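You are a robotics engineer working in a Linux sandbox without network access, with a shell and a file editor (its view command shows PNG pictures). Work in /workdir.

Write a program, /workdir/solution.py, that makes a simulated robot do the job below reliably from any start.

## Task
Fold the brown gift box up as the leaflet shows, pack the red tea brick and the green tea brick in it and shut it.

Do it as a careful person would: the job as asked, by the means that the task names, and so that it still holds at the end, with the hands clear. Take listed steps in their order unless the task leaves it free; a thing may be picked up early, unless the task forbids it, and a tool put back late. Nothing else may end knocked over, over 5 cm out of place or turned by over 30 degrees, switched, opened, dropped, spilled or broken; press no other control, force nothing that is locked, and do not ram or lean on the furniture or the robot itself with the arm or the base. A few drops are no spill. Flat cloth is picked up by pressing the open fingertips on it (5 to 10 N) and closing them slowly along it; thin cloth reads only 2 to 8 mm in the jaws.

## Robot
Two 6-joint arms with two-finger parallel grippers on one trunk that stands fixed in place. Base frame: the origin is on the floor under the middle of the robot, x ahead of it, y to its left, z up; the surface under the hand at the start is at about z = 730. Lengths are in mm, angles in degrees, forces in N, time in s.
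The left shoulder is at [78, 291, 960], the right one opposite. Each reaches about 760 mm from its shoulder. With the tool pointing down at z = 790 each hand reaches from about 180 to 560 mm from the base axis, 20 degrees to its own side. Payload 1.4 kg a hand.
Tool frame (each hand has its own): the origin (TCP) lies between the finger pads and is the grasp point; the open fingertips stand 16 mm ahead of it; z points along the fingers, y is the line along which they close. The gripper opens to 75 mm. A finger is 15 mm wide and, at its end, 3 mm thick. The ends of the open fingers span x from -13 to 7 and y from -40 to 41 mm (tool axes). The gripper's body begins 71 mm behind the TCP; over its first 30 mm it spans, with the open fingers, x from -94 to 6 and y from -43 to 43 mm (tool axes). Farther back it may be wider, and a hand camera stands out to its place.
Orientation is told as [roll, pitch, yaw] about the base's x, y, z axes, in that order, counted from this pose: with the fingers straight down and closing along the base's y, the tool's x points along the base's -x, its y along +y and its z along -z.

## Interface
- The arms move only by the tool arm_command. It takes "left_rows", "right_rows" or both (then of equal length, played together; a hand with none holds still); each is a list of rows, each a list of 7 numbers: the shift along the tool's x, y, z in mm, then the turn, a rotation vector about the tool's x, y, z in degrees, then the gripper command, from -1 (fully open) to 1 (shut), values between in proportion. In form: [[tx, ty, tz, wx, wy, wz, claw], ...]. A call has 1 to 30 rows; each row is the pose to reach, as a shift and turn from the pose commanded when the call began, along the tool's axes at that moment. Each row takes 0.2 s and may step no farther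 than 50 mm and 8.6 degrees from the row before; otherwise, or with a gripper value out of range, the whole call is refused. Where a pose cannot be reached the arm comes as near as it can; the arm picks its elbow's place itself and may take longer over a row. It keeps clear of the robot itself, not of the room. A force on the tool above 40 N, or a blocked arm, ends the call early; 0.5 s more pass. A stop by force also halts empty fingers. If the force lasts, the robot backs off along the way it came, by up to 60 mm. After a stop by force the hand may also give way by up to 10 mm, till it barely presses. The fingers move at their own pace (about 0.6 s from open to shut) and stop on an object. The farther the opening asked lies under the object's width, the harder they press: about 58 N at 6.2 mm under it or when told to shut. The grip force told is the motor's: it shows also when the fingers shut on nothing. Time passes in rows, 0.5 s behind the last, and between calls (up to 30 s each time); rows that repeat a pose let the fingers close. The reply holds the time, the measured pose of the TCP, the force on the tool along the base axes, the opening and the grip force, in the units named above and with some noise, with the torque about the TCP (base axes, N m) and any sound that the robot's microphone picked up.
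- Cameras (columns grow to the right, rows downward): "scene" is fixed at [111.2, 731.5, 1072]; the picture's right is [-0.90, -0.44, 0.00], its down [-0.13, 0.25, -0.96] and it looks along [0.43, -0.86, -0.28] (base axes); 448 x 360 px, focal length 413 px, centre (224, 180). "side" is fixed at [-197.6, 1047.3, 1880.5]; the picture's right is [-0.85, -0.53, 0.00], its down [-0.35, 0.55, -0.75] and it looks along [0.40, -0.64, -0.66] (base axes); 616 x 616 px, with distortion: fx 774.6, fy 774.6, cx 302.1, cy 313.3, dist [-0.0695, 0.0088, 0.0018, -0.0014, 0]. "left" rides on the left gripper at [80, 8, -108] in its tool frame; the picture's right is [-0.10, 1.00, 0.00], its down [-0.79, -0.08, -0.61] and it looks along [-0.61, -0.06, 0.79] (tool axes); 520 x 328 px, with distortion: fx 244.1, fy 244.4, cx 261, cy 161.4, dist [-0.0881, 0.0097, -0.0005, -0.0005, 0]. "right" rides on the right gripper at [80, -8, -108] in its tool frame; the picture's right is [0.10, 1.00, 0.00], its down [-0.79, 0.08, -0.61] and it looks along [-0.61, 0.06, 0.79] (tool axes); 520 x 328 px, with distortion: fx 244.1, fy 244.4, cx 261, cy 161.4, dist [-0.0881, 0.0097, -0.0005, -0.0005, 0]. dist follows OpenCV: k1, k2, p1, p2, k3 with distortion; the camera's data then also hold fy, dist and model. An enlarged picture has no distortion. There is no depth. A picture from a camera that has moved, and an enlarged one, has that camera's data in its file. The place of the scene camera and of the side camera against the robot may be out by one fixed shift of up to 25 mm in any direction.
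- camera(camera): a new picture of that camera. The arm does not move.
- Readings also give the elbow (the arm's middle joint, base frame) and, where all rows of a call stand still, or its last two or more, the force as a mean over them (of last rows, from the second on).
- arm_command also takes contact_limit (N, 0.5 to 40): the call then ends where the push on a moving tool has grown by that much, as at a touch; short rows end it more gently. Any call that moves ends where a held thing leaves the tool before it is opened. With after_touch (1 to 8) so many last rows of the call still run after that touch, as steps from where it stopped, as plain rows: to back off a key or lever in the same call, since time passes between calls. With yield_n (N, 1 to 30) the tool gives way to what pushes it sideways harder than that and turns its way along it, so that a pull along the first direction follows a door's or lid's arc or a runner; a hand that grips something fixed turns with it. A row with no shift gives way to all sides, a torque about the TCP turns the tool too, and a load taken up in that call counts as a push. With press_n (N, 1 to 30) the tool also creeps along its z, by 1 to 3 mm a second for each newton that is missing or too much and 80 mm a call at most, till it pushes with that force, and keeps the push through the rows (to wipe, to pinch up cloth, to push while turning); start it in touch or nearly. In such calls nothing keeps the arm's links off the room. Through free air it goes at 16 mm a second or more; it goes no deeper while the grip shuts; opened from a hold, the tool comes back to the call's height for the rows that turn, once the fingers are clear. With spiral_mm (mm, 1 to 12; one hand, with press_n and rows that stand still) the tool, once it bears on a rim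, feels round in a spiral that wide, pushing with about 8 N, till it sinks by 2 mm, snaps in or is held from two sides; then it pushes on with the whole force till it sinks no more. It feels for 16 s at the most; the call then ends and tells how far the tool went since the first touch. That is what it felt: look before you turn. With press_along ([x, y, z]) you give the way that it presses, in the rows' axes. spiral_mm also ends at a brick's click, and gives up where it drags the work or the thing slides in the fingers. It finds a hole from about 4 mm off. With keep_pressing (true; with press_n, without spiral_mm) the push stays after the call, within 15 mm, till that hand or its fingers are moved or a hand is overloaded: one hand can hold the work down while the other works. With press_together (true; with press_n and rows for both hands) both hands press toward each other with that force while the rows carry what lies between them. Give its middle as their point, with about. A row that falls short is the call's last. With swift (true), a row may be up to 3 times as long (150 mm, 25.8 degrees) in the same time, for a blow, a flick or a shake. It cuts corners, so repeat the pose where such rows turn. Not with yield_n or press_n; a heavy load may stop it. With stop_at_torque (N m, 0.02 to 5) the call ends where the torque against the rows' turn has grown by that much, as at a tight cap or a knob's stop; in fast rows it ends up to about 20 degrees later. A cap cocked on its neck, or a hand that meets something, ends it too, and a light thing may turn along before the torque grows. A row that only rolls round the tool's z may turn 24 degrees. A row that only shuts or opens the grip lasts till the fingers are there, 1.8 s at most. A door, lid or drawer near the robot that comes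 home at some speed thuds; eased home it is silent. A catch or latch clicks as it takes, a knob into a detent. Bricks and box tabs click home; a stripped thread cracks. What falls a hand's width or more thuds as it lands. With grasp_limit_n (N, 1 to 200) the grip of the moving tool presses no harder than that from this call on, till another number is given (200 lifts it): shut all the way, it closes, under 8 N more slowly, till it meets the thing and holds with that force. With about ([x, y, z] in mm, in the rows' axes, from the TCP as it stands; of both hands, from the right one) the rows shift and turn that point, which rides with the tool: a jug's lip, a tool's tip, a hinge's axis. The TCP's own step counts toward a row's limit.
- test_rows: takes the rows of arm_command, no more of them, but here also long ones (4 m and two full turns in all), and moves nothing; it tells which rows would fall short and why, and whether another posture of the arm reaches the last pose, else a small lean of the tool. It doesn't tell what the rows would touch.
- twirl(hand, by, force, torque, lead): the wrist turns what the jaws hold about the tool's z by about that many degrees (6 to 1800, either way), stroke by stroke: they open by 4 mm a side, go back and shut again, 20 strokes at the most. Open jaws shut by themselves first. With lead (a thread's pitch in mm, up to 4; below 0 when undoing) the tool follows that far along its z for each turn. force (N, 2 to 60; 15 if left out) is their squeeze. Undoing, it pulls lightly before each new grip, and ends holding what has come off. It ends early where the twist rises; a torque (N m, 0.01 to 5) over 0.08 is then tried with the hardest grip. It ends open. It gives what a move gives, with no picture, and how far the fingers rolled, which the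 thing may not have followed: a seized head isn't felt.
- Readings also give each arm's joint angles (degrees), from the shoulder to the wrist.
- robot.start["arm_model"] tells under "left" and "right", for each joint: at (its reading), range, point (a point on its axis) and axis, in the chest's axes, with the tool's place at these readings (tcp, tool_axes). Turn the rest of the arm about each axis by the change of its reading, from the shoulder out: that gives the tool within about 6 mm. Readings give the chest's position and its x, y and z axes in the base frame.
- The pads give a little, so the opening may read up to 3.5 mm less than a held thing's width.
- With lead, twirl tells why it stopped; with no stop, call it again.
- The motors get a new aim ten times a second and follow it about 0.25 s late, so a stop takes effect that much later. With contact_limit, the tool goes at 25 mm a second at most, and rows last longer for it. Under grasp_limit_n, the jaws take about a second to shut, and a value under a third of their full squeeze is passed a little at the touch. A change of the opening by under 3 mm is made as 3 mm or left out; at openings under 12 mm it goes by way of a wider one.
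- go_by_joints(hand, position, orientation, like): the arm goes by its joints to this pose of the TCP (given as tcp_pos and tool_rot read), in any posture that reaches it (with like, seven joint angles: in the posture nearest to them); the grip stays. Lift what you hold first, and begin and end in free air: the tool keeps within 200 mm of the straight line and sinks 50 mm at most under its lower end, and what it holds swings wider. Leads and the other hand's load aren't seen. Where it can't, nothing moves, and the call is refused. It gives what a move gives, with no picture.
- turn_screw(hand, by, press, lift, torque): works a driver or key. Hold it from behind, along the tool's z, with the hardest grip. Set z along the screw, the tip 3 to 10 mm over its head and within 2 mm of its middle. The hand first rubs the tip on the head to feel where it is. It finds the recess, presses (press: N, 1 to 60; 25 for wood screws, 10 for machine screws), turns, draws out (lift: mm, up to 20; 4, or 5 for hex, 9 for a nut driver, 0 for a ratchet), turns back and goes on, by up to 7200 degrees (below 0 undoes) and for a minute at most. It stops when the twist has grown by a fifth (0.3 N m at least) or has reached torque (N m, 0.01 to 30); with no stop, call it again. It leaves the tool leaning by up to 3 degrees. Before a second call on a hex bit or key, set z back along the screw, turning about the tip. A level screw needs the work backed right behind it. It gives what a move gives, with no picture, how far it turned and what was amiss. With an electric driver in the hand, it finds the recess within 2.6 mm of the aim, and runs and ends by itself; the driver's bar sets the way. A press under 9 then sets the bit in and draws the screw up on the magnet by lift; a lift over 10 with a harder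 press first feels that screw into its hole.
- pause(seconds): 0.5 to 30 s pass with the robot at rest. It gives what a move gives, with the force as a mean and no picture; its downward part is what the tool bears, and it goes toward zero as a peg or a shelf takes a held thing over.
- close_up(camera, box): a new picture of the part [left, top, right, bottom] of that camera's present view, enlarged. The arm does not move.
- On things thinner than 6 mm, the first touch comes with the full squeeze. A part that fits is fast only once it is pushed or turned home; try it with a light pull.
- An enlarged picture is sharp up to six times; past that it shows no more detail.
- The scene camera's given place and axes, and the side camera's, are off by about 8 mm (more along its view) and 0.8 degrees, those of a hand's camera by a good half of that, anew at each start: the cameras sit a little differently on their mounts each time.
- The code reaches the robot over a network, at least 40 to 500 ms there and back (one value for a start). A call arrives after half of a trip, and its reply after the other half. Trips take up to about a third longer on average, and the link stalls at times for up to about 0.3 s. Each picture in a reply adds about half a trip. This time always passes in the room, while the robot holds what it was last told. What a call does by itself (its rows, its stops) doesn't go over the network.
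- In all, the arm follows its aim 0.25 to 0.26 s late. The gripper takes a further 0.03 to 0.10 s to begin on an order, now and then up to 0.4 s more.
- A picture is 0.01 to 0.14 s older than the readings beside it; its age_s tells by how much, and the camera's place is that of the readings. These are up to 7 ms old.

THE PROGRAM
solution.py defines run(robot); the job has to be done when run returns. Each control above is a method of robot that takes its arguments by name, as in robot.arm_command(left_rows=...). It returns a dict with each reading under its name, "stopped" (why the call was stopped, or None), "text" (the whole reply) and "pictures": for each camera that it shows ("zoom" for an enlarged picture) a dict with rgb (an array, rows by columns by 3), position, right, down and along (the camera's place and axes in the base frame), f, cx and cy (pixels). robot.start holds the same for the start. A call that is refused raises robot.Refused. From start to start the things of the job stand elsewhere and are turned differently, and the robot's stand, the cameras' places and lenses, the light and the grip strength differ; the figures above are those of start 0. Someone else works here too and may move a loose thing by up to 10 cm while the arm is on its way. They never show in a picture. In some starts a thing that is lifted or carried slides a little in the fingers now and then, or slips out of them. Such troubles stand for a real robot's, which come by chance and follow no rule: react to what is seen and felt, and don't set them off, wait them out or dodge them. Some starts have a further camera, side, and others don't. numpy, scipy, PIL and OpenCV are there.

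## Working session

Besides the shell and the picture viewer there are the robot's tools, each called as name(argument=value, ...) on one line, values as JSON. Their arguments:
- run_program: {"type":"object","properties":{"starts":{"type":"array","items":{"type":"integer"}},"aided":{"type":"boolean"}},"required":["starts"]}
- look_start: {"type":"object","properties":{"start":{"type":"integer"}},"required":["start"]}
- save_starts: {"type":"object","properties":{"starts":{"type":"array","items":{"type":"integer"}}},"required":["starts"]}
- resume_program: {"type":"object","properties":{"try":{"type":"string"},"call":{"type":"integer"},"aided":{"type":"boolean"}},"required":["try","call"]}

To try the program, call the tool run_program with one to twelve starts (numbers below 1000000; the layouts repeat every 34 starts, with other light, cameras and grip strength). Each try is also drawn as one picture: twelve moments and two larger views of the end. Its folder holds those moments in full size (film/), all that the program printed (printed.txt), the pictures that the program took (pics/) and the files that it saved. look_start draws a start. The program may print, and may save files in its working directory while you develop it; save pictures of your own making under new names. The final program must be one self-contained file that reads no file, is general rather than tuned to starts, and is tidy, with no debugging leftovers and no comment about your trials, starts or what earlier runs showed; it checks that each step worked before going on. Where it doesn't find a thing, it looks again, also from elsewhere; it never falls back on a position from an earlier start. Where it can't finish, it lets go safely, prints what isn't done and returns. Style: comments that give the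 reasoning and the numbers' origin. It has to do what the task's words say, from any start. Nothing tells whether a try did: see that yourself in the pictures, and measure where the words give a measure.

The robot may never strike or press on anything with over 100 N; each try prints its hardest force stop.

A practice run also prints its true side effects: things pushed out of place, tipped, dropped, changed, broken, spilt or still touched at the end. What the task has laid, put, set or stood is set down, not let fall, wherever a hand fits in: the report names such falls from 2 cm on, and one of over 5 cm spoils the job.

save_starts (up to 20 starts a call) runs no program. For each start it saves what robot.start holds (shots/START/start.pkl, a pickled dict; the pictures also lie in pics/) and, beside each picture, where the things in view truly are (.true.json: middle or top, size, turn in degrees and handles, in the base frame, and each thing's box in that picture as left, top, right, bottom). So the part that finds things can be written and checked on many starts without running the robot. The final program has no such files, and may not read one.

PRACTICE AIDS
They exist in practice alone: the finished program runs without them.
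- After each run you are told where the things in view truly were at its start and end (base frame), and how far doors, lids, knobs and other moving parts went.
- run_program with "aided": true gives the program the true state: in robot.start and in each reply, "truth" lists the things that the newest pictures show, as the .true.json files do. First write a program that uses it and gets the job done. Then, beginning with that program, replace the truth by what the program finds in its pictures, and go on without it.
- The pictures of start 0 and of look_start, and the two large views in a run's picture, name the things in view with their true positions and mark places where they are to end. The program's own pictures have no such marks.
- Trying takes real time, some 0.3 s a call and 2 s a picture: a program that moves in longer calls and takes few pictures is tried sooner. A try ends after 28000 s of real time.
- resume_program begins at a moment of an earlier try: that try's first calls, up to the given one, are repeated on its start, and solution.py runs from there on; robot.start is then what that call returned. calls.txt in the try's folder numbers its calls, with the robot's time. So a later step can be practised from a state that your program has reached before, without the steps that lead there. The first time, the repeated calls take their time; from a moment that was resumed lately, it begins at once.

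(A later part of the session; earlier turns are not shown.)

View /workdir/runs/046_start0/film.png

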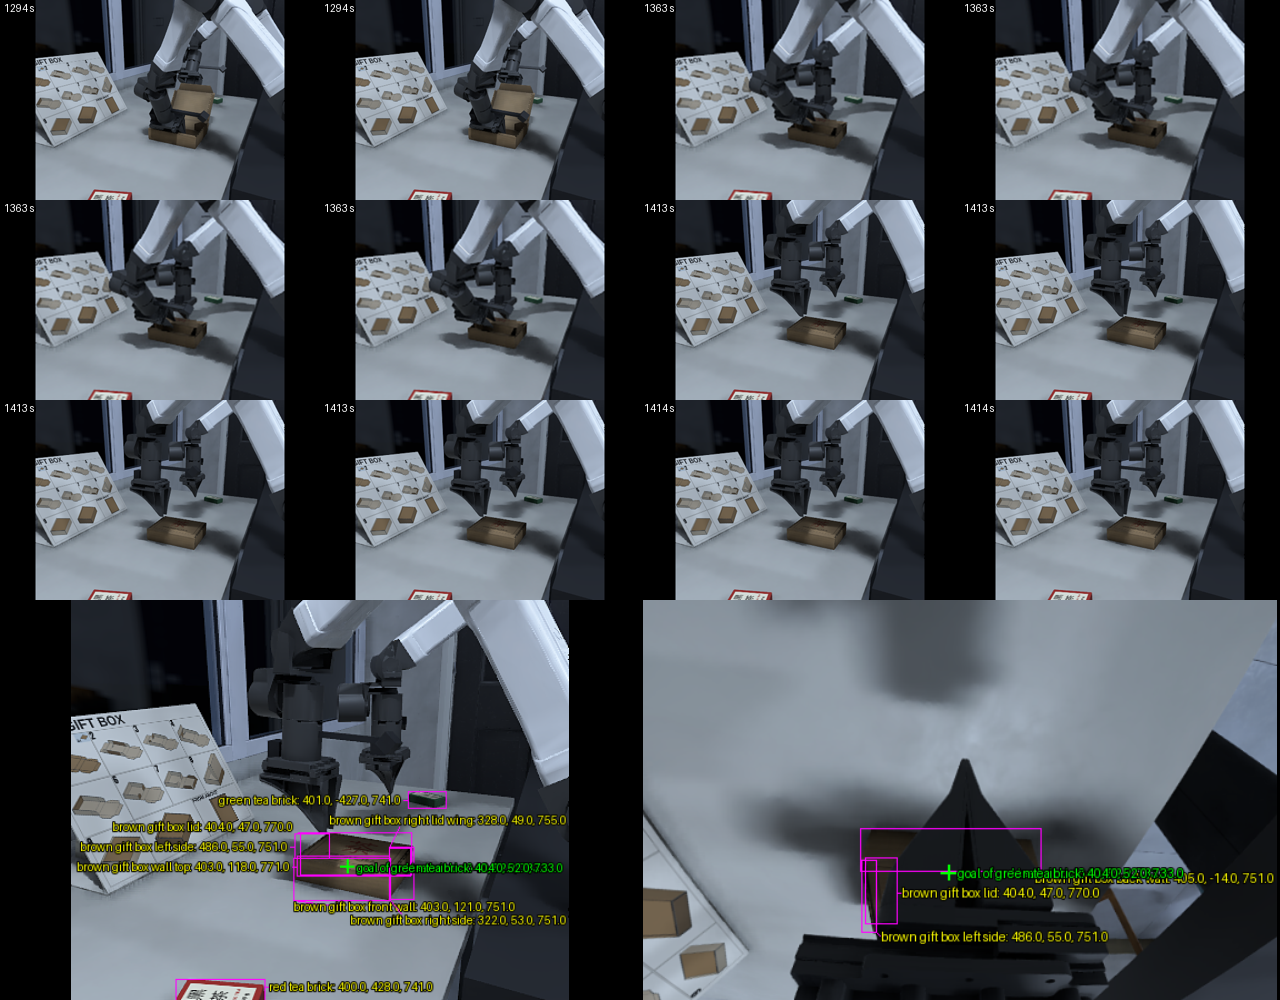

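```bash
cd /workdir; mkdir -p bak; cp -r src bak/src_run46; sed -n '135,470p' src/f_work.py
```

```text
        held = rig.width(self.hand) > length - 9
        st('rolled', f1(crease.where(self.tool(), rig.width(self.hand) / 2)))
        if held:
            self.go(*rolled[5:], turn=1.6, hold=8)
            held = rig.width(self.hand) > length - 9
            st('pinch top', f1(crease.where(self.tool(), rig.width(self.hand) / 2)))
            self.go((at(self.roll, span + 6, press / 2), span + 6), hold=2, grasp_limit_n=200)
        self.go((at(10, span + 12, 0, 6), span + 12), at(0, span + 12, 0, 35), grasp_limit_n=200)
        self.world.expect(self.name, 20 if held else 5, 4)
        self.world.loosen(Tracker.BOX, 2, 0.5)
        st('pinched', held)
        return held

    def lower_pad(self, point, width, roll=BITE - 90):
        return self.placed(self.stance.crease.tool(*point, roll, -width / 2))

    def feel_table(self, width):
        """Touches the table outside the raised edge with the lower finger. Returns the height that it reads."""
        # The finger's back touches 1.5 mm under its pad's end.
        return vec(0, self.touch(self.stance.crease.tool(-self.length - 12, 1.5, self.BITE - 90, -width / 2)))

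    def bite(self, to):
        """Slips the lower pad under the raised edge, shuts, and swings the panel up about its crease."""
        rig, crease, length, width = self.rig, self.stance.crease, self.length, 22
        along, across = on_panel(self.BITE, 1) - on_panel(self.BITE, 0), on_panel(self.BITE, 0, 1) - on_panel(0, 0)
        rig.travel(self.hand, self.lower_pad((-length - 12, 30), width), width, clear=25)
        rig.look(self.hand)
        edge, lift = on_panel(self.world.angle(self.name), length), self.feel_table(width)
        depth = min(16, (edge[1] - 4.4) / along[1])
        before, under = edge + 5 * along - width / 2 * across + lift, edge - 1.2 * across - depth * along + lift
        before[1] = max(before[1], under[1] + 1)
        self.go(self.lower_pad(before + (-2, 5), width), self.lower_pad(before, width), step=5)
        offset = rig.settle(self.hand, self.lower_pad(before, width))
        self.go(shifted(self.lower_pad(under + (1.5, 0), width), offset), step=3, hold=2)
        st('under', f1(under), f1(crease.where(self.tool(), -width / 2)), f1(offset))
        rig.grip(self.hand, 0, 45, rows=3)
        st('bit')

        def swung(angle):
            return self.placed(crease.tool(*(on_panel(angle, length - depth) + lift), angle - 90))

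        self.go(swung(self.BITE), *map(swung, np.linspace(self.BITE, to, 10)), step=4, turn=4, hold=12)
        st('swung')
        flat = 1.2 < rig.width(self.hand) < 2.4  # wider, the pads had only the edge between them, at a slant
        self.go(*map(swung, np.linspace(to, 75, 5)), turn=6, hold=0)
        self.go((swung(75), 30), hold=2, grasp_limit_n=200)
        self.go(self.placed(crease.tool(*on_panel(75, length + 25), -15)))
        self.world.expect(self.name, (0.54 if flat else 0.42) * to, 8)
        self.world.loosen(Tracker.BOX, 5, 2)
        st('bitten')
        return flat

    def squeeze(self, overfold):
        """With the inner fingertip standing on the card, the outer one folds the panel far past upright."""
        rig, crease, length, press = self.rig, self.stance.crease, self.length, 27
        rig.travel(self.hand, self.placed(crease.tool(length + 10, length + 14, 3, OPEN / 2)), OPEN, clear=45)
        rig.look(self.hand)
        first = self.world.angle(self.name)
        inside = min(OPEN - 10 - length * cos(min(first, 90)), length + 20)  # the outer finger clears the edge by 10
        self.go(self.placed(crease.tool(inside, length + 8, 3, OPEN / 2)), hold=0)
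        floor = self.land(inside, 3, OPEN)

        def at(angle, force=press):
            y, z = on_panel(angle, length - 9, -2) - (inside, 4)  # a leaning finger stands on its back corner
            roll = min(np.degrees(np.arctan2(z, -y)), np.interp(angle, (75, 120), (3, 28)))
            width = (inside * sin(angle) + 2.6 * cos(angle) + 2) / sin(angle - roll)
            push = crease.frame[:3, :3] @ vec(0, force / 9, -force)  # the inward part spares the inner tip's friction
            return self.placed(crease.tool(inside, floor, roll, width / 2), push), width

        self.go(self.placed(crease.tool(inside, floor, 3, OPEN / 2), -0.85 * press * Z), step=3)
        self.go(*map(at, np.linspace(70, overfold, 16)), step=3, turn=2.5, hold=2)
        st('over', f'in{inside:.0f} w{at(overfold)[1]:.0f}', f1(crease.where(self.tool(), rig.width(self.hand) / 2) - (0, floor)))
        rig.wait(10)
        st('held')
        self.go(*[at(angle, 12) for angle in (130, 115, 100, 85)], (at(70, 3)[0], OPEN), step=5, turn=5, hold=0, loose=True)
        self.go(self.placed(crease.tool(inside, length + 20, 3, OPEN / 2)), step=15)
        self.world.expect(self.name, 0.58 * overfold, 6)
        self.world.loosen(Tracker.BOX, 3, 1)
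        st('squeezed')

    def do(self):
        for _ in range(8):
            angle = self.world.angle(self.name)
            if angle > self.enough:
                return
            if self.length * sin(min(angle, 90)) < 6:
                self.pinch()
            elif angle < 56:
                self.bite(self.swing)
            else:
                self.squeeze(self.overfold)
            self.rig.look(self.hand)
        raise Stuck(f'the {self.name} does not stay up')


def side_work(side):
    s = SIGN[side]
    return Panel(side + ' side', [planar(x, 81.5 * s, 90 + 90 * s) for x in (0, -40, 40)], 39.4, 151, 81)


def wing_work(side):
    s = SIGN[side]
    return Panel(side + ' lid wing', [planar(178, 77 * s, 90 + 90 * s)], 31.3, 165, 86)


def flap_work():
    """The flap is folded no farther than it must be: its spring against the front wall holds the lid shut."""
    return Panel('lid flap', [planar(228.3, 0, 90)], 30.7, enough=46, swing=104)


class Ear(Work):
    """Grips an ear by its faces and twists it round its crease. A push would only bend the side inward."""

    def __init__(self, side, end):
        s, e = SIGN[side], 1 if end == 'back' else -1
        self.FAR = 148 if end == 'back' else 140
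        self.name, self.side = f'{side} {end} ear', side + ' side'
        self.corner, self.out, self.inward = vec(63.2 * e, 81.5 * s, 0), e * X, -s * Y
        self.holds = holding_stances((190, -40 * s), -25 * s) + holding_stances((0, -33 * s), -90 * s, end == 'back')
        passes = (0, 60), (0, 17), (50, 17), (100, 17), (self.FAR, 17), (90, 60)
        self.stances = [Stance([self.at(angle, fin, lean, z) for angle, z in passes], 20, abs(lean) / 4 + (fin < 0),
                               grasp=(fin, lean)) for fin, lean in ((1, 0), (1, -10), (1, 10), (-1, -5), (-1, -14))]

    def at(self, angle, fin, lean, z):
        """The tool pose on the ear at `angle`; fin is 1 if the fingers' fin points away from the crease."""
        way = cos(angle) * self.out + sin(angle) * self.inward
        axes = np.c_[-fin * way, np.cross(Z, fin * way), -Z] @ rot(Y, lean)
        return tool_at(self.corner + (30 if fin > 0 else 39) * way + z * Z, axes)

    def do(self):
        rig, world = self.rig, self.world

        def at(angle, z=17):
            return self.placed(self.at(angle, *self.stance.grasp, z))

        self.hold_down(26)
        first = world.angle(self.name) / 2
        rig.travel(self.hand, at(first, 60), 54)
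        rig.look(self.hand)
        self.go(at(first), step=12)
        rig.grip(self.hand, 0, 50)
        st('ear start')
        self.go(*map(at, np.linspace(first, self.FAR, 22)), turn=8, hold=3)
        st('ear far', f1(self.tool()[:3, 3] - (inv(world.box()) @ at(self.FAR))[:3, 3]))
        snap(self.hand)
        rig.wait(5)
        self.go(*map(at, np.linspace(self.FAR, 80, 9)), turn=8.2, hold=0)
        self.go((at(80), 24), hold=2, grasp_limit_n=200)
        self.go(at(80, 60), step=15)
        world.expect(self.name, 80, 6)
        world.loosen(Tracker.BOX, 3, 1.5)
        self.let_up()
        st('ear done')


FRONT = planar(-66.6, 0, -90)


class FrontEdge(Panel):
    """Pinches the inner wall's edge off the table, so that a finger gets under it."""
    inside, roll = 2, 36  # the inner fingertip stands on the narrow wall top

    def __init__(self):
        super().__init__('inner wall', [planar(-112.3, 0, -90)], 37.4)
        for stance in self.stances:  # the finger's fin must pass between the ears
            stance.crease.frame = stance.crease.frame @ planar(-15 * stance.crease.flip, 0, 0)

    def passes(self, crease):
        return [crease.tool(5, 0, self.roll, 22), crease.tool(5, 0, 0, 22), crease.tool(0, 70, 0)]

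    def do(self):
        for _ in range(4):
            self.pinch()
            self.rig.look(self.hand)
            if self.world.angle(self.name) > 6:
                return
        raise Stuck('the inner wall does not come off the table')


class FrontUp(Panel):
    """Ploughs under the raised edge, lifts the front wall, and creases the fold at its top.

    Rolled over uncreased, that fold gives too late: the inner wall ends too high for its slots.
    """

    def __init__(self):
        super().__init__('front wall', [FRONT], 83.1)
        for stance in self.stances:
            stance.crease.frame = stance.crease.frame @ planar(-12 * stance.crease.flip, 0, 0)
        self.holds = holding_stances((35, 25), 0) + holding_stances((35, -25), 0)

    def passes(self, crease):
        return [crease.tool(y, z, self.BITE - 90, -18) for y, z in ((-95, 3), (-95, 30), (-35, 55))] + [
            crease.tool(-39, 3, 20), crease.tool(-32, 80, 0)]

    def do(self):
        rig, world, crease, width = self.rig, self.world, self.stance.crease, 22
        self.hold_down(22)
        rig.travel(self.hand, self.lower_pad((-95, 30), 36), 36, clear=25)
        rig.look(self.hand)
        lift = self.feel_table(36)

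        def under(angle, reach, width=36, force=0):
            tool = crease.tool(*(on_panel(angle, reach, -1.4) + lift + (0, 1.4)), self.BITE - 90, -width / 2)
            return self.placed(tool, force * X), width

        def upon(angle, roll, force):
            push = crease.frame[:3, :3] @ vec(0, -sin(angle) / 2, -cos(angle)) * force
            return self.placed(crease.tool(*(on_panel(angle, 26, 1.4) + lift), roll, width / 2), push), width

        def clamped(roll, force=12):
            return self.placed(crease.tool(-38, CARD + lift[1], roll), -force * Z)

        self.go(under(0.5, 92), under(0.5, 74), under(8, 68), step=4, hold=0)
        st('ploughed')
        self.go(*[under(angle, 64, force=angle / 16) for angle in np.linspace(16, 72, 6)], step=8, hold=5)
        st('raised')
        self.go(under(55, 60, 28), under(50, 26, width), step=7, hold=0)
        st('deep')
        self.go(upon(35, -20, 3), upon(17, -8, 10), upon(0, 0, 18), step=4, turn=3, hold=2)
        st('bent', f1(crease.where(self.tool(), rig.width(self.hand) / 2) - lift))
        snap(self.hand)
        self.go((clamped(0), 0), hold=4, grasp_limit_n=45)
        st('clamped', f1(crease.where(self.tool()) - lift))
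        self.go(clamped(20), turn=4, hold=15)
        st('creased', f1(crease.where(self.tool()) - lift))
        snap(self.hand)
        self.go(clamped(-12, 4), hold=0)
        self.go((clamped(-12, 4), 36), hold=1, grasp_limit_n=200)
        self.go(*[self.placed(crease.tool(*tip)) for tip in ((-34, 25, -5), (-30, 80, 0))], step=12)
        for name, angle in (('front wall', 30), ('wall top', 58), ('inner wall', 10)):
            world.expect(name, angle, 8)
        rig.look(self.hand)
        self.let_up()
        st('front up')


class FrontRoll(Work):
    """Stands the front wall up with the outer finger and rolls the inner wall down with the inner one."""
    name = 'tabs'
    LEAN, WIDE = -42, 64

    def __init__(self):
        creases = [Crease(FRONT, flip, lean) for flip in (1, -1) for lean in (0, -10, 10, -20, 20)]
        self.stances = [Stance([self.behind(c, 10, 20), self.behind(c, 90)] + [self.at(c, 100)[0], c.tool(4, 3, 0)],
                               45, abs(c.lean) / 4, crease=c) for c in creases]
        self.holds = holding_stances((45, 30), 0) + holding_stances((45, -30), 0)

    def behind(self, crease, angle, back=0):
        """The pose with the outer finger behind the top of the front wall."""
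        tip = on_panel(angle, 31, -1.4) if angle > 90 + self.LEAN else (
            on_panel(angle, 39, -1.4) + 8 * vec(-sin(self.LEAN), -cos(self.LEAN)))
        return crease.tool(tip[0] - back, max(tip[1], 2.5), self.LEAN, -self.WIDE / 2)

    @staticmethod
    def at(crease, turn):
        """Pose and opening with the inner wall turned so far from straight up, the front wall upright."""
        top = min(turn - 12, 88)
        y, z = (vec(0, 40.4) + 6.7 * vec(sin(top), cos(top)) + np.interp(turn, (90, 135), (25, 30)) * vec(sin(turn), cos(turn))
                + CARD / 2 * vec(-cos(turn), sin(turn)))
        roll = np.interp(turn, (62, 90, 135), (-42, -27, -6))
        width = (y + CARD / 2) / cos(roll)
        return crease.tool(y, z, roll, width / 2), width

    def do(self):
        rig, world, crease, stop = self.rig, self.world, self.stance.crease, 15

        def outer():
            return crease.where(self.tool(), -rig.width(self.hand) / 2)

        def behind(angle, force):
            return self.placed(shifted(self.behind(crease, angle), felt), force * X)

        def at(turn):
            M, width = self.at(crease, turn)
            force = np.interp(turn, (62, 95, 150), (stop - 2, 8, 6)), 0, -np.interp(turn, (62, 95, 180), (0, 6, 3))
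            return self.placed(shifted(M, felt), force), width

        self.hold_down(22)
        rig.travel(self.hand, self.placed(crease.tool(-58, 60, self.LEAN, -self.WIDE / 2)), self.WIDE)
        rig.look(self.hand)
        felt = self.touch(crease.tool(-54, 2, self.LEAN, -self.WIDE / 2)) * Z
        first = world.angle('front wall')
        self.go(*[behind(angle, stop * angle / 90) for angle in np.linspace(first, 90, 9)], step=6, hold=4)
        st('stood', stop, f1(outer()), f1(felt))
        snap(self.hand)
        self.go(at(62), hold=2)
        st('ready', f1(crease.where(self.tool(), rig.width(self.hand) / 2)), f1(outer()))
        for first in (65, 105):
            self.go(*map(at, np.linspace(first, first + 30, 6)), step=4, turn=3, hold=0, loose=True)
            st(f'turn{first + 30}', f1(crease.where(self.tool(), rig.width(self.hand) / 2)), f1(outer()))

        def down(width, force):
            return self.placed(shifted(crease.tool(-1.4, CARD, 0, -width / 2), felt), (6, 0, -force))

        self.go((down(30, 8), 30), step=3, hold=2, loose=True)
        st('down', f1(crease.where(self.tool(), rig.width(self.hand) / 2)), f1(outer()))
        snap(self.hand)
        self.go(down(30, 3), (down(26, 3), 0), down(9, 3), step=2.5, hold=5, grasp_limit_n=50)
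        st('squeezed', f1(outer()))
        snap(self.hand)
        self.go((self.placed(crease.tool(3, 10, 0)), 40), hold=2, loose=True, grasp_limit_n=200)
        st('opened')
        self.go(self.placed(crease.tool(3, 60, 0)), step=15, loose=True)
        for name, angle in (('front wall', 90), ('wall top', 80), ('inner wall', 100)):
            world.expect(name, angle, 3)
        rig.look(self.hand)
        for y in (4.5, 7, 2):  # the wall top lies between -1.4 and 8.1
            if rig.clicks >= 2 or world.angle('front wall') < 80:
                break
            top = crease.tool(y, 42, 0)
            self.go((self.placed(shifted(top, 12 * Z)), 0))
            top = shifted(top, self.touch(top) * Z)
            self.go(self.placed(top, -24 * Z), step=2.5, hold=3)
            st('pressed')
            self.go(self.placed(shifted(top, 20 * Z)), step=10)
        self.let_up()
        st('rolled')
        if world.angle('front wall') < 80:
            raise Stuck('the front wall does not lock')


BACK = planar(66.7, 0, 90)


class Lid(Work):
    """What raising the back wall and shutting the lid have in common: a push on the lid's outer face."""
    creases = [Crease(BACK, flip, lean) for flip in (1, -1) for lean in (0, -10, 10, -20, 20)]
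    wall, turn = 0, 0  # the back wall's angle at rest, and the lid's against the table

    def point(self, turn, reach, off=0.0):
        """(y, z) of a point `reach` along the lid, which has turned so far from lying flat.

        The back wall has the longer lever, so it stands upright when the lid is 20 degrees past that.
        """
        wall = np.interp(turn, (self.turn, max(110, self.turn + 50)), (self.wall, 90))
```

```bash
cd /workdir; sed -n '470,/^class Shut/p' src/f_work.py; sed -n '/^class Handle/,$p' src/f_work.py; cat src/g_pack.py src/h_job.py; cat dev/x3.py
```

```text
        wall = np.interp(turn, (self.turn, max(110, self.turn + 50)), (self.wall, 90))
        return on_panel(wall, 39) + on_panel(turn, reach, off) - on_panel(0, 0)

    def behind(self, crease, turn, back=0.0):
        """The pose with the shut fingers behind the lid's end."""
        if turn < 65:  # the lid's end rides on the finger's back, which thickens by 0.17 mm for each mm
            end = self.point(turn, 122.6, -1.4)
            under = np.clip((end[1] - 7) / sin(55), 0, 30)
            tip = end + under * vec(cos(55), -sin(55)) - (2.5 + 0.17 * under) * vec(sin(55), cos(55))
        else:
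            tip = self.point(turn, 92, -np.interp(turn, (65, 180), (4.5, 2.7)))
        return crease.tool(tip[0] - back, max(tip[1], 4), -35)

    def pushing(self, turn, force=2):
        """2 N near the lid's end make the crease's moment."""
        return self.placed(self.behind(self.stance.crease, turn), force * vec(-sin(turn), 0, cos(turn)))

    def get_behind(self):
        self.wall = self.world.angle('back wall')
        self.turn = self.wall + self.world.angle('lid')
        self.rig.travel(self.hand, self.placed(shifted(self.behind(self.stance.crease, self.turn, 45), 25 * Z)), 0, clear=25)
        self.rig.look(self.hand)
        self.go(self.placed(self.behind(self.stance.crease, self.turn, 25)), step=12)


class BackUp(Lid):
    """Lifts the lid by its flap, gets a finger under it, and pushes till the back wall stands."""
    name = 'back wall'

    def __init__(self):
        self.stances = [Stance([self.on_flap(c, 0), self.on_flap(c, 42), self.behind(c, 12, 45), self.behind(c, 55),
                                self.behind(c, 112)], 20, abs(c.lean) / 4, crease=c) for c in self.creases]
        self.holds = holding_stances((-10, 25), 180, True) + holding_stances((-10, -25), 180, True)

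    def on_flap(self, crease, turn, up=14):
        """The pose with the flap between the jaws; it stands about 65 degrees off the lid."""
        roll = -20 + 0.76 * turn
        return crease.tool(*(self.point(turn, 122.6) + up * vec(sin(roll), cos(roll))), roll)

    def do(self):
        rig, world, crease = self.rig, self.world, self.stance.crease
        self.hold_down(15)
        rig.travel(self.hand, self.placed(self.on_flap(crease, 0, 55)), 34)
        rig.look(self.hand)
        self.go(self.placed(self.on_flap(crease, 0)), step=12)
        rig.grip(self.hand, 0, 45)
        st('flap')
        self.go(*[self.placed(self.on_flap(crease, turn), 1.5 * Z) for turn in np.linspace(5, 42, 8)], step=12, hold=10)
        st('lifted')
        self.go(*[self.placed(self.on_flap(crease, turn)) for turn in (32, 22, 14)], hold=0)
        self.go((rig.aim(self.hand), 34), hold=2, grasp_limit_n=200)
        self.go(self.placed(self.on_flap(crease, 14, 60)))
        world.expect('back wall', 12, 6)
        rig.look(self.hand)
        st('let go')
        self.get_behind()
        for low, high in ((self.turn, 40), (45, 70), (75, 114)):
            self.go(*map(self.pushing, np.linspace(low, high, 6)), step=14, hold=2)
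            st(f'stands{high}')
        snap(self.hand)
        self.go(*map(self.pushing, np.linspace(112, 55, 8)), self.placed(self.behind(crease, 55, 40)), hold=0)
        world.expect('back wall', 54, 6)
        world.expect('lid', 3, 3)
        rig.look(self.hand)
        self.let_up()
        st('back up')


class Shut(Lid):
class Handle(Work):
    """Slides the box over the table by one of its standing sides."""

    def __init__(self, sides):
        self.stances = []
        for side, x, flip, lean in itertools.product(sides, (0, -20, 20), (1, -1), (0, -15, 15)):
            crease = Crease(planar(x, 81.5 * SIGN[side], 90 + 90 * SIGN[side]), flip, lean)
            grasp = crease.tool(-1, 18, -3)
            fin = carry(grasp, np.linspace((-6, 0, TIP), (-51.5, 0, -33), 20))
            if abs(fin[fin[:, 2] < 46, 0]).max() < 48:  # clear of the ears
                self.stances.append(Stance([grasp, crease.tool(-3, 70, -3)], 30, abs(lean) / 5))

    def plan(self, way, far):
        """The hand and stance that take the box farthest along the way, and that part of the way."""
        def rated(hand, stance):
            margin = np.minimum.accumulate(margins(hand, stance, way, far)[0])
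            count = (margin > ENOUGH).sum()
            return count, margin[max(count - 1, 0)], hand, stance

        count, _, hand, stance = max(itertools.starmap(rated, itertools.product(HANDS, self.stances)), key=lambda r: r[:2])
        return hand, stance, way[:count]

    def do(self, way):
        rig, world = self.rig, self.world
        grasp, above = self.stance.poses
        rig.travel(self.hand, self.placed(above), 36)
        rig.look(self.hand)
        self.go(self.placed(grasp), step=12)
        rig.grip(self.hand, 0, 45)
        st('handle')
        held = inv(world.box()) @ rig.true(self.hand)
        self.go(*[box @ grasp for box in way], step=14, turn=4, hold=2)
        st('slid')
        box = rig.true(self.hand) @ inv(held)
        world.x[Tracker.BOX] = *box[:2, 3], heading(box)
        world.loosen(Tracker.BOX, 5, 2)
        rig.grip(self.hand, 30, rows=2)
        self.go(self.placed(above), step=15)
        rig.look(self.hand)
        st('moved')


# ---------------------------------------------------------------- the bricks
BRICK_HAND = {'red': 'left', 'green': 'right'}
GRASPS = [Stance([tool_at((0, 0, z), rot(Y, lean) @ DOWN) for z in (7, 70)], OPEN, abs(lean) / 5)
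          for lean in (0, -12, 12, -24, 24)]
BRICK_RIM = np.array([(x, y, 0) for x in (-42, -21, 0, 21, 42) for y in (-24, 24)], float)


def see_brick(rig, pictures, colour):
    """The brick's pose from the picture that shows it best, or None. The leaflet's drawings lie beyond `far`."""
    fits = [fit_brick(picture, rig.world.camera(picture), hull, TABLE + 1)
            for picture in pictures for hull in picture.bricks[colour]]
    log('  brick', colour, [(f0(M[:2, 3]), round(heading(M)), round(float(misfit), 1)) for M, misfit in fits])
    fits = [(M, misfit) for M, misfit in fits if misfit < 4 and 120 < M[0, 3] < rig.far]
    return min(fits, key=lambda fit: fit[1])[0] if fits else None


def find_brick(rig, colour):
    """Looks for a brick from high above, over one part of the table after the other."""
    hand = BRICK_HAND[colour]
    for x, y, turn in ((290, 300, 0), (290, 420, 25), (290, 150, -20), (380, 300, 0), (230, 300, 0)):
        rig.travel(hand, tool_at((x, y * SIGN[hand], 960), rot(Z, turn * SIGN[hand]) @ DOWN), OPEN)
        seen = see_brick(rig, [rig.picture(hand), rig.picture('scene')], colour)
        if seen is not None:
            return seen
    raise Stuck(f'the {colour} brick is not in sight')


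def bring_brick(rig, colour, plan):
    """Carries a brick along the way that plan(brick) gives with the grasp, and sets it down at its end."""
    hand = BRICK_HAND[colour]
    for _ in range(6):
        if rig.bricks[colour] is None:
            rig.bricks[colour] = find_brick(rig, colour)
        grasp, way = plan(rig.bricks[colour])
        rig.travel(hand, way[0] @ grasp.poses[1], OPEN)
        seen = rig.bricks[colour] = see_brick(rig, [rig.picture(hand)], colour)
        if seen is None:
            continue
        if abs(wrap(heading(seen) - heading(way[0]))) > 90:
            seen = seen @ HALF_TURN
        if np.linalg.norm(seen[:2, 3] - way[0][:2, 3]) > 25 or abs(wrap(heading(seen) - heading(way[0]))) > 15:
            continue
        rig.go(hand, seen @ shifted(grasp.poses[0], 28 * Z), seen @ grasp.poses[0], step=12)
        rig.grip(hand, 0, 35)
        st('brick gripped')
        held = inv(seen) @ rig.true(hand)

        def holding():
            return abs(rig.width(hand) - BRICK[1]) < 6

        if holding() and rig.go(hand, *(way[1:-1] @ held), step=25, turn=8) and holding():
            st('brick over')
            if set_down(rig, hand, way[-1], held) and holding():
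                rig.go(hand, (rig.aim(hand), 60), hold=2, grasp_limit_n=200)
                rig.go(hand, shifted(rig.aim(hand), 70 * Z))
                rig.bricks[colour] = way[-1]
                return
        log('  lost the brick')
        rig.go(hand, (rig.aim(hand), OPEN), hold=2, loose=True, grasp_limit_n=200)
        rig.go(hand, shifted(rig.aim(hand), 70 * Z), loose=True)
        rig.bricks[colour] = see_brick(rig, [rig.picture(hand)], colour)
    raise Stuck(f'the {colour} brick cannot be carried')


def set_down(rig, hand, place, held):
    """Lowers the brick till it stands. Into the box it goes by a fresh look."""
    before = inv(rig.world.box()) @ place
    if abs(before[:2, 3]).max() < 60:
        rig.look(hand)
        place = rig.world.box() @ before
    goal = place @ held
    above = rig.aim(hand)[2, 3] - goal[2, 3]
    done = (rig.go(hand, shifted(goal, above * Z), shifted(goal, 8 * Z), step=10, hold=0)
            and rig.go(hand, shifted(goal, -3 * Z), step=3, hold=2))
    st('set down')
    return done


def brick_way(start, corners, goal, height):
    """Brick poses from start by way of the corners to goal. It has turned before it is half way."""
    points = np.array([start[:2, 3], *corners, goal[:2, 3]])
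    gone = np.r_[0, np.cumsum(np.linalg.norm(np.diff(points, axis=0), axis=1))]
    poses = []
    for t in np.linspace(0, 1, 25):
        x, y = (np.interp(t * gone[-1], gone, points[:, i]) for i in (0, 1))
        poses.append(pose(between(start, goal, min(1, 3 * t))[:3, :3], (x, y, TABLE + height(x, y))))
    return np.array([start, *poses, goal]), gone[-1]


def park(rig, colour):
    """Sets a brick aside, so that the box can be turned and the hands can lean beside it."""
    hand = BRICK_HAND[colour]
    goal = planar(np.clip(400, rig.near + 60, rig.far - 60), 440 * SIGN[hand], 20 * SIGN[hand], TABLE)

    def plan(brick):
        found = []
        for start, end in itertools.product((brick, brick @ HALF_TURN), (goal, goal @ HALF_TURN)):
            way = brick_way(start, [], end, lambda x, y: 14)[0]
            turn = abs(wrap(heading(end) - heading(start)))
            found += [(margins(hand, grasp, way[::3], rig.far)[0].min() - turn / 90, grasp, way) for grasp in GRASPS]
        return max(found, key=lambda option: option[0])[1:]

    bring_brick(rig, colour, plan)


class Pack(Work):
    """Sets a brick down in its half of the box, lengthwise from front to back."""

    def __init__(self, colour):
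        self.name, self.colour, self.hands = colour + ' tea brick', colour, (BRICK_HAND[colour],)
        self.stances = []
        # With its fin toward the raised lid, the hand must lean away from it to clear the wings.
        for turn, grasp in ((180, GRASPS[0]), (0, GRASPS[1]), (0, GRASPS[3])):
            place = planar(2, 33 * SIGN[self.hands[0]], turn, CARD)
            self.stances.append(Stance(place @ grasp.poses, 55, grasp.cost, place=place, grasp=grasp))

    def plan(self, brick):
        """The best grasp and way past the raised lid. It keeps low, so that a brick that slips doesn't fall far."""
        rig, box = self.rig, self.world.box()
        card, other, found = cKDTree(self.world.rim()[0]), rig.balls(OTHER[self.hand]), []

        def low(x, y):
            x, y, _ = carry(inv(box), (x, y, 0))
            return np.interp(max(abs(x) - 67, abs(y) - 82), (65, 110), (49, 14))

        def high(x, y):
            return np.interp(np.hypot(*(vec(x, y) - brick[:2, 3])), (0, 60), (14, 175))

        routes = [([], low, 0), ([], high, 8)] + [
            (corners, low, 0) for y in (150, -150, 180, -180) for corners in ([(0, y)], [(230, y), (0, y)])]
        for stance, start, (corners, height, cost) in itertools.product(self.stances, (brick, brick @ HALF_TURN), routes):
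            way, length = brick_way(start, [carry(box, (*c, 0))[:2] for c in corners], box @ stance.place, height)
            margin, balls = margins(self.hand, Stance(stance.grasp.poses[:1], 55), way, rig.far)
            rim = BRICK_RIM @ np.swapaxes(way[2:-1, :3, :3], 1, 2) + way[2:-1, None, :3, 3]
            gaps = ((card.query(balls[1:-1])[0] - RADII).min() / 2, gap_between(balls[:, 0], other).min() / 2,
                    2 * card.query(rim)[0].min(), (way[:, 0, 3].min() - rig.near + 20) / 4)
            found.append((min(margin.min(), *gaps, 8) - cost - length / 200 - stance.cost / 2, stance.grasp, way, corners, cost))
        best = max(found, key=lambda option: option[0])
        log('  pack plan', round(best[0], 1), best[3:])
        return best[1:3]

    def do(self):
        rig, world = self.rig, self.world
        for _ in range(3):
            bring_brick(rig, self.colour, self.plan)
            rig.look(self.hand)
            seen = see_brick(rig, [rig.last_picture], self.colour)
            st('packed')
            if seen is None:  # the walls or the fingers hide too much of it; it was let go on the base
                return
            rig.bricks[self.colour] = seen
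            rim = carry(inv(world.box()) @ seen, BRICK_RIM) * (1, SIGN[self.hand], 1)
            if -56 < rim[:, 0].min() and rim[:, 0].max() < 64 and 0 < rim[:, 1].min() and rim[:, 1].max() < 73:
                return
        raise Stuck(f'the {self.name} does not lie in its place')


def survey(rig):
    """Finds the blank, and calibrates the hand cameras on the way."""
    world = rig.world
    for hand in HANDS:
        rig.travel(hand, tool_at((290, 190 * SIGN[hand], 980), rot(Z, -15 * SIGN[hand]) @ DOWN), OPEN)
    for hand in HANDS:
        rig.mount[hand], score = rig.calibrate(hand)
        log('cal', hand, '%.2f' % score, f1(rig.mount[hand][:3, 3]))
    pictures = [rig.picture(viewer) for viewer in ('scene', *HANDS)]
    world.x[:2] = 420, 0
    log('survey', world.find(pictures, range(0, 360, 8)))
    corners = carry(world.box(), box_corners({}))
    rig.near, rig.far = corners[:, 0].min(), corners[:, 0].max() + 10
    rig.bricks = {colour: see_brick(rig, pictures, colour) for colour in BRICK_HAND}
    st('found', rig.near, rig.far)


def move_box(rig, goal):
    handle = Handle([side for side in HANDS if side + ' side' in rig.done])
    for _ in range(3):
        whole = way_to(rig, goal)
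        hand, stance, way = handle.plan(whole, rig.far)
        log('move', hand, len(way), f0(goal[:2, 3]), round(heading(goal)))
        rig.rest(OTHER[hand])
        handle.start(rig, hand, stance, None)
        handle.do(way)
        if len(way) == len(whole):
            return


def work_through(rig, steps):
    """Does the steps in their order; within a step, whichever work the arms reach best comes first."""
    for _ in range(24):
        steps = [left for left in ([work for work in step if work.name not in rig.done] for step in steps) if left]
        if not steps:
            return
        box = rig.world.box()
        (margin, hand, stance, hold), work = max(
            ((choose(work, box, rig.far), work) for work in steps[0]),
            key=lambda found: found[0][0] - 99 * (not on_table(found[1], box, rig.near)))
        if rig.done and (margin < ENOUGH or not on_table(work, box, rig.near)):
            move_box(rig, best_station(rig, steps))
            mark('moved')
            continue
        log('WORK', work.name, hand, round(margin))
        for arm in HANDS:
            rig.rest(arm)
        work.start(rig, hand, stance, hold)
        work.do()
        rig.done.append(work.name)
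        mark(work.name)


def folding_steps():
    return [[side_work(side) for side in HANDS], [Ear(side, 'front') for side in HANDS],
            [FrontEdge()], [FrontUp()], [FrontRoll()], [Ear(side, 'back') for side in HANDS],
            [wing_work(side) for side in HANDS] + [flap_work()], [BackUp()],
            [Pack(colour) for colour in BRICK_HAND], [Shut()]]
def run(robot):
    rig, at = begin(robot)
    rig.deadline = robot.start['time'] + 850
    try:
        if not at:
            survey(rig); mark('survey')
            for colour in BRICK_HAND: park(rig, colour)
            mark('parked')
        work_through(rig, folding_steps())
    except Stuck as e:
        log('STUCK', e)
```

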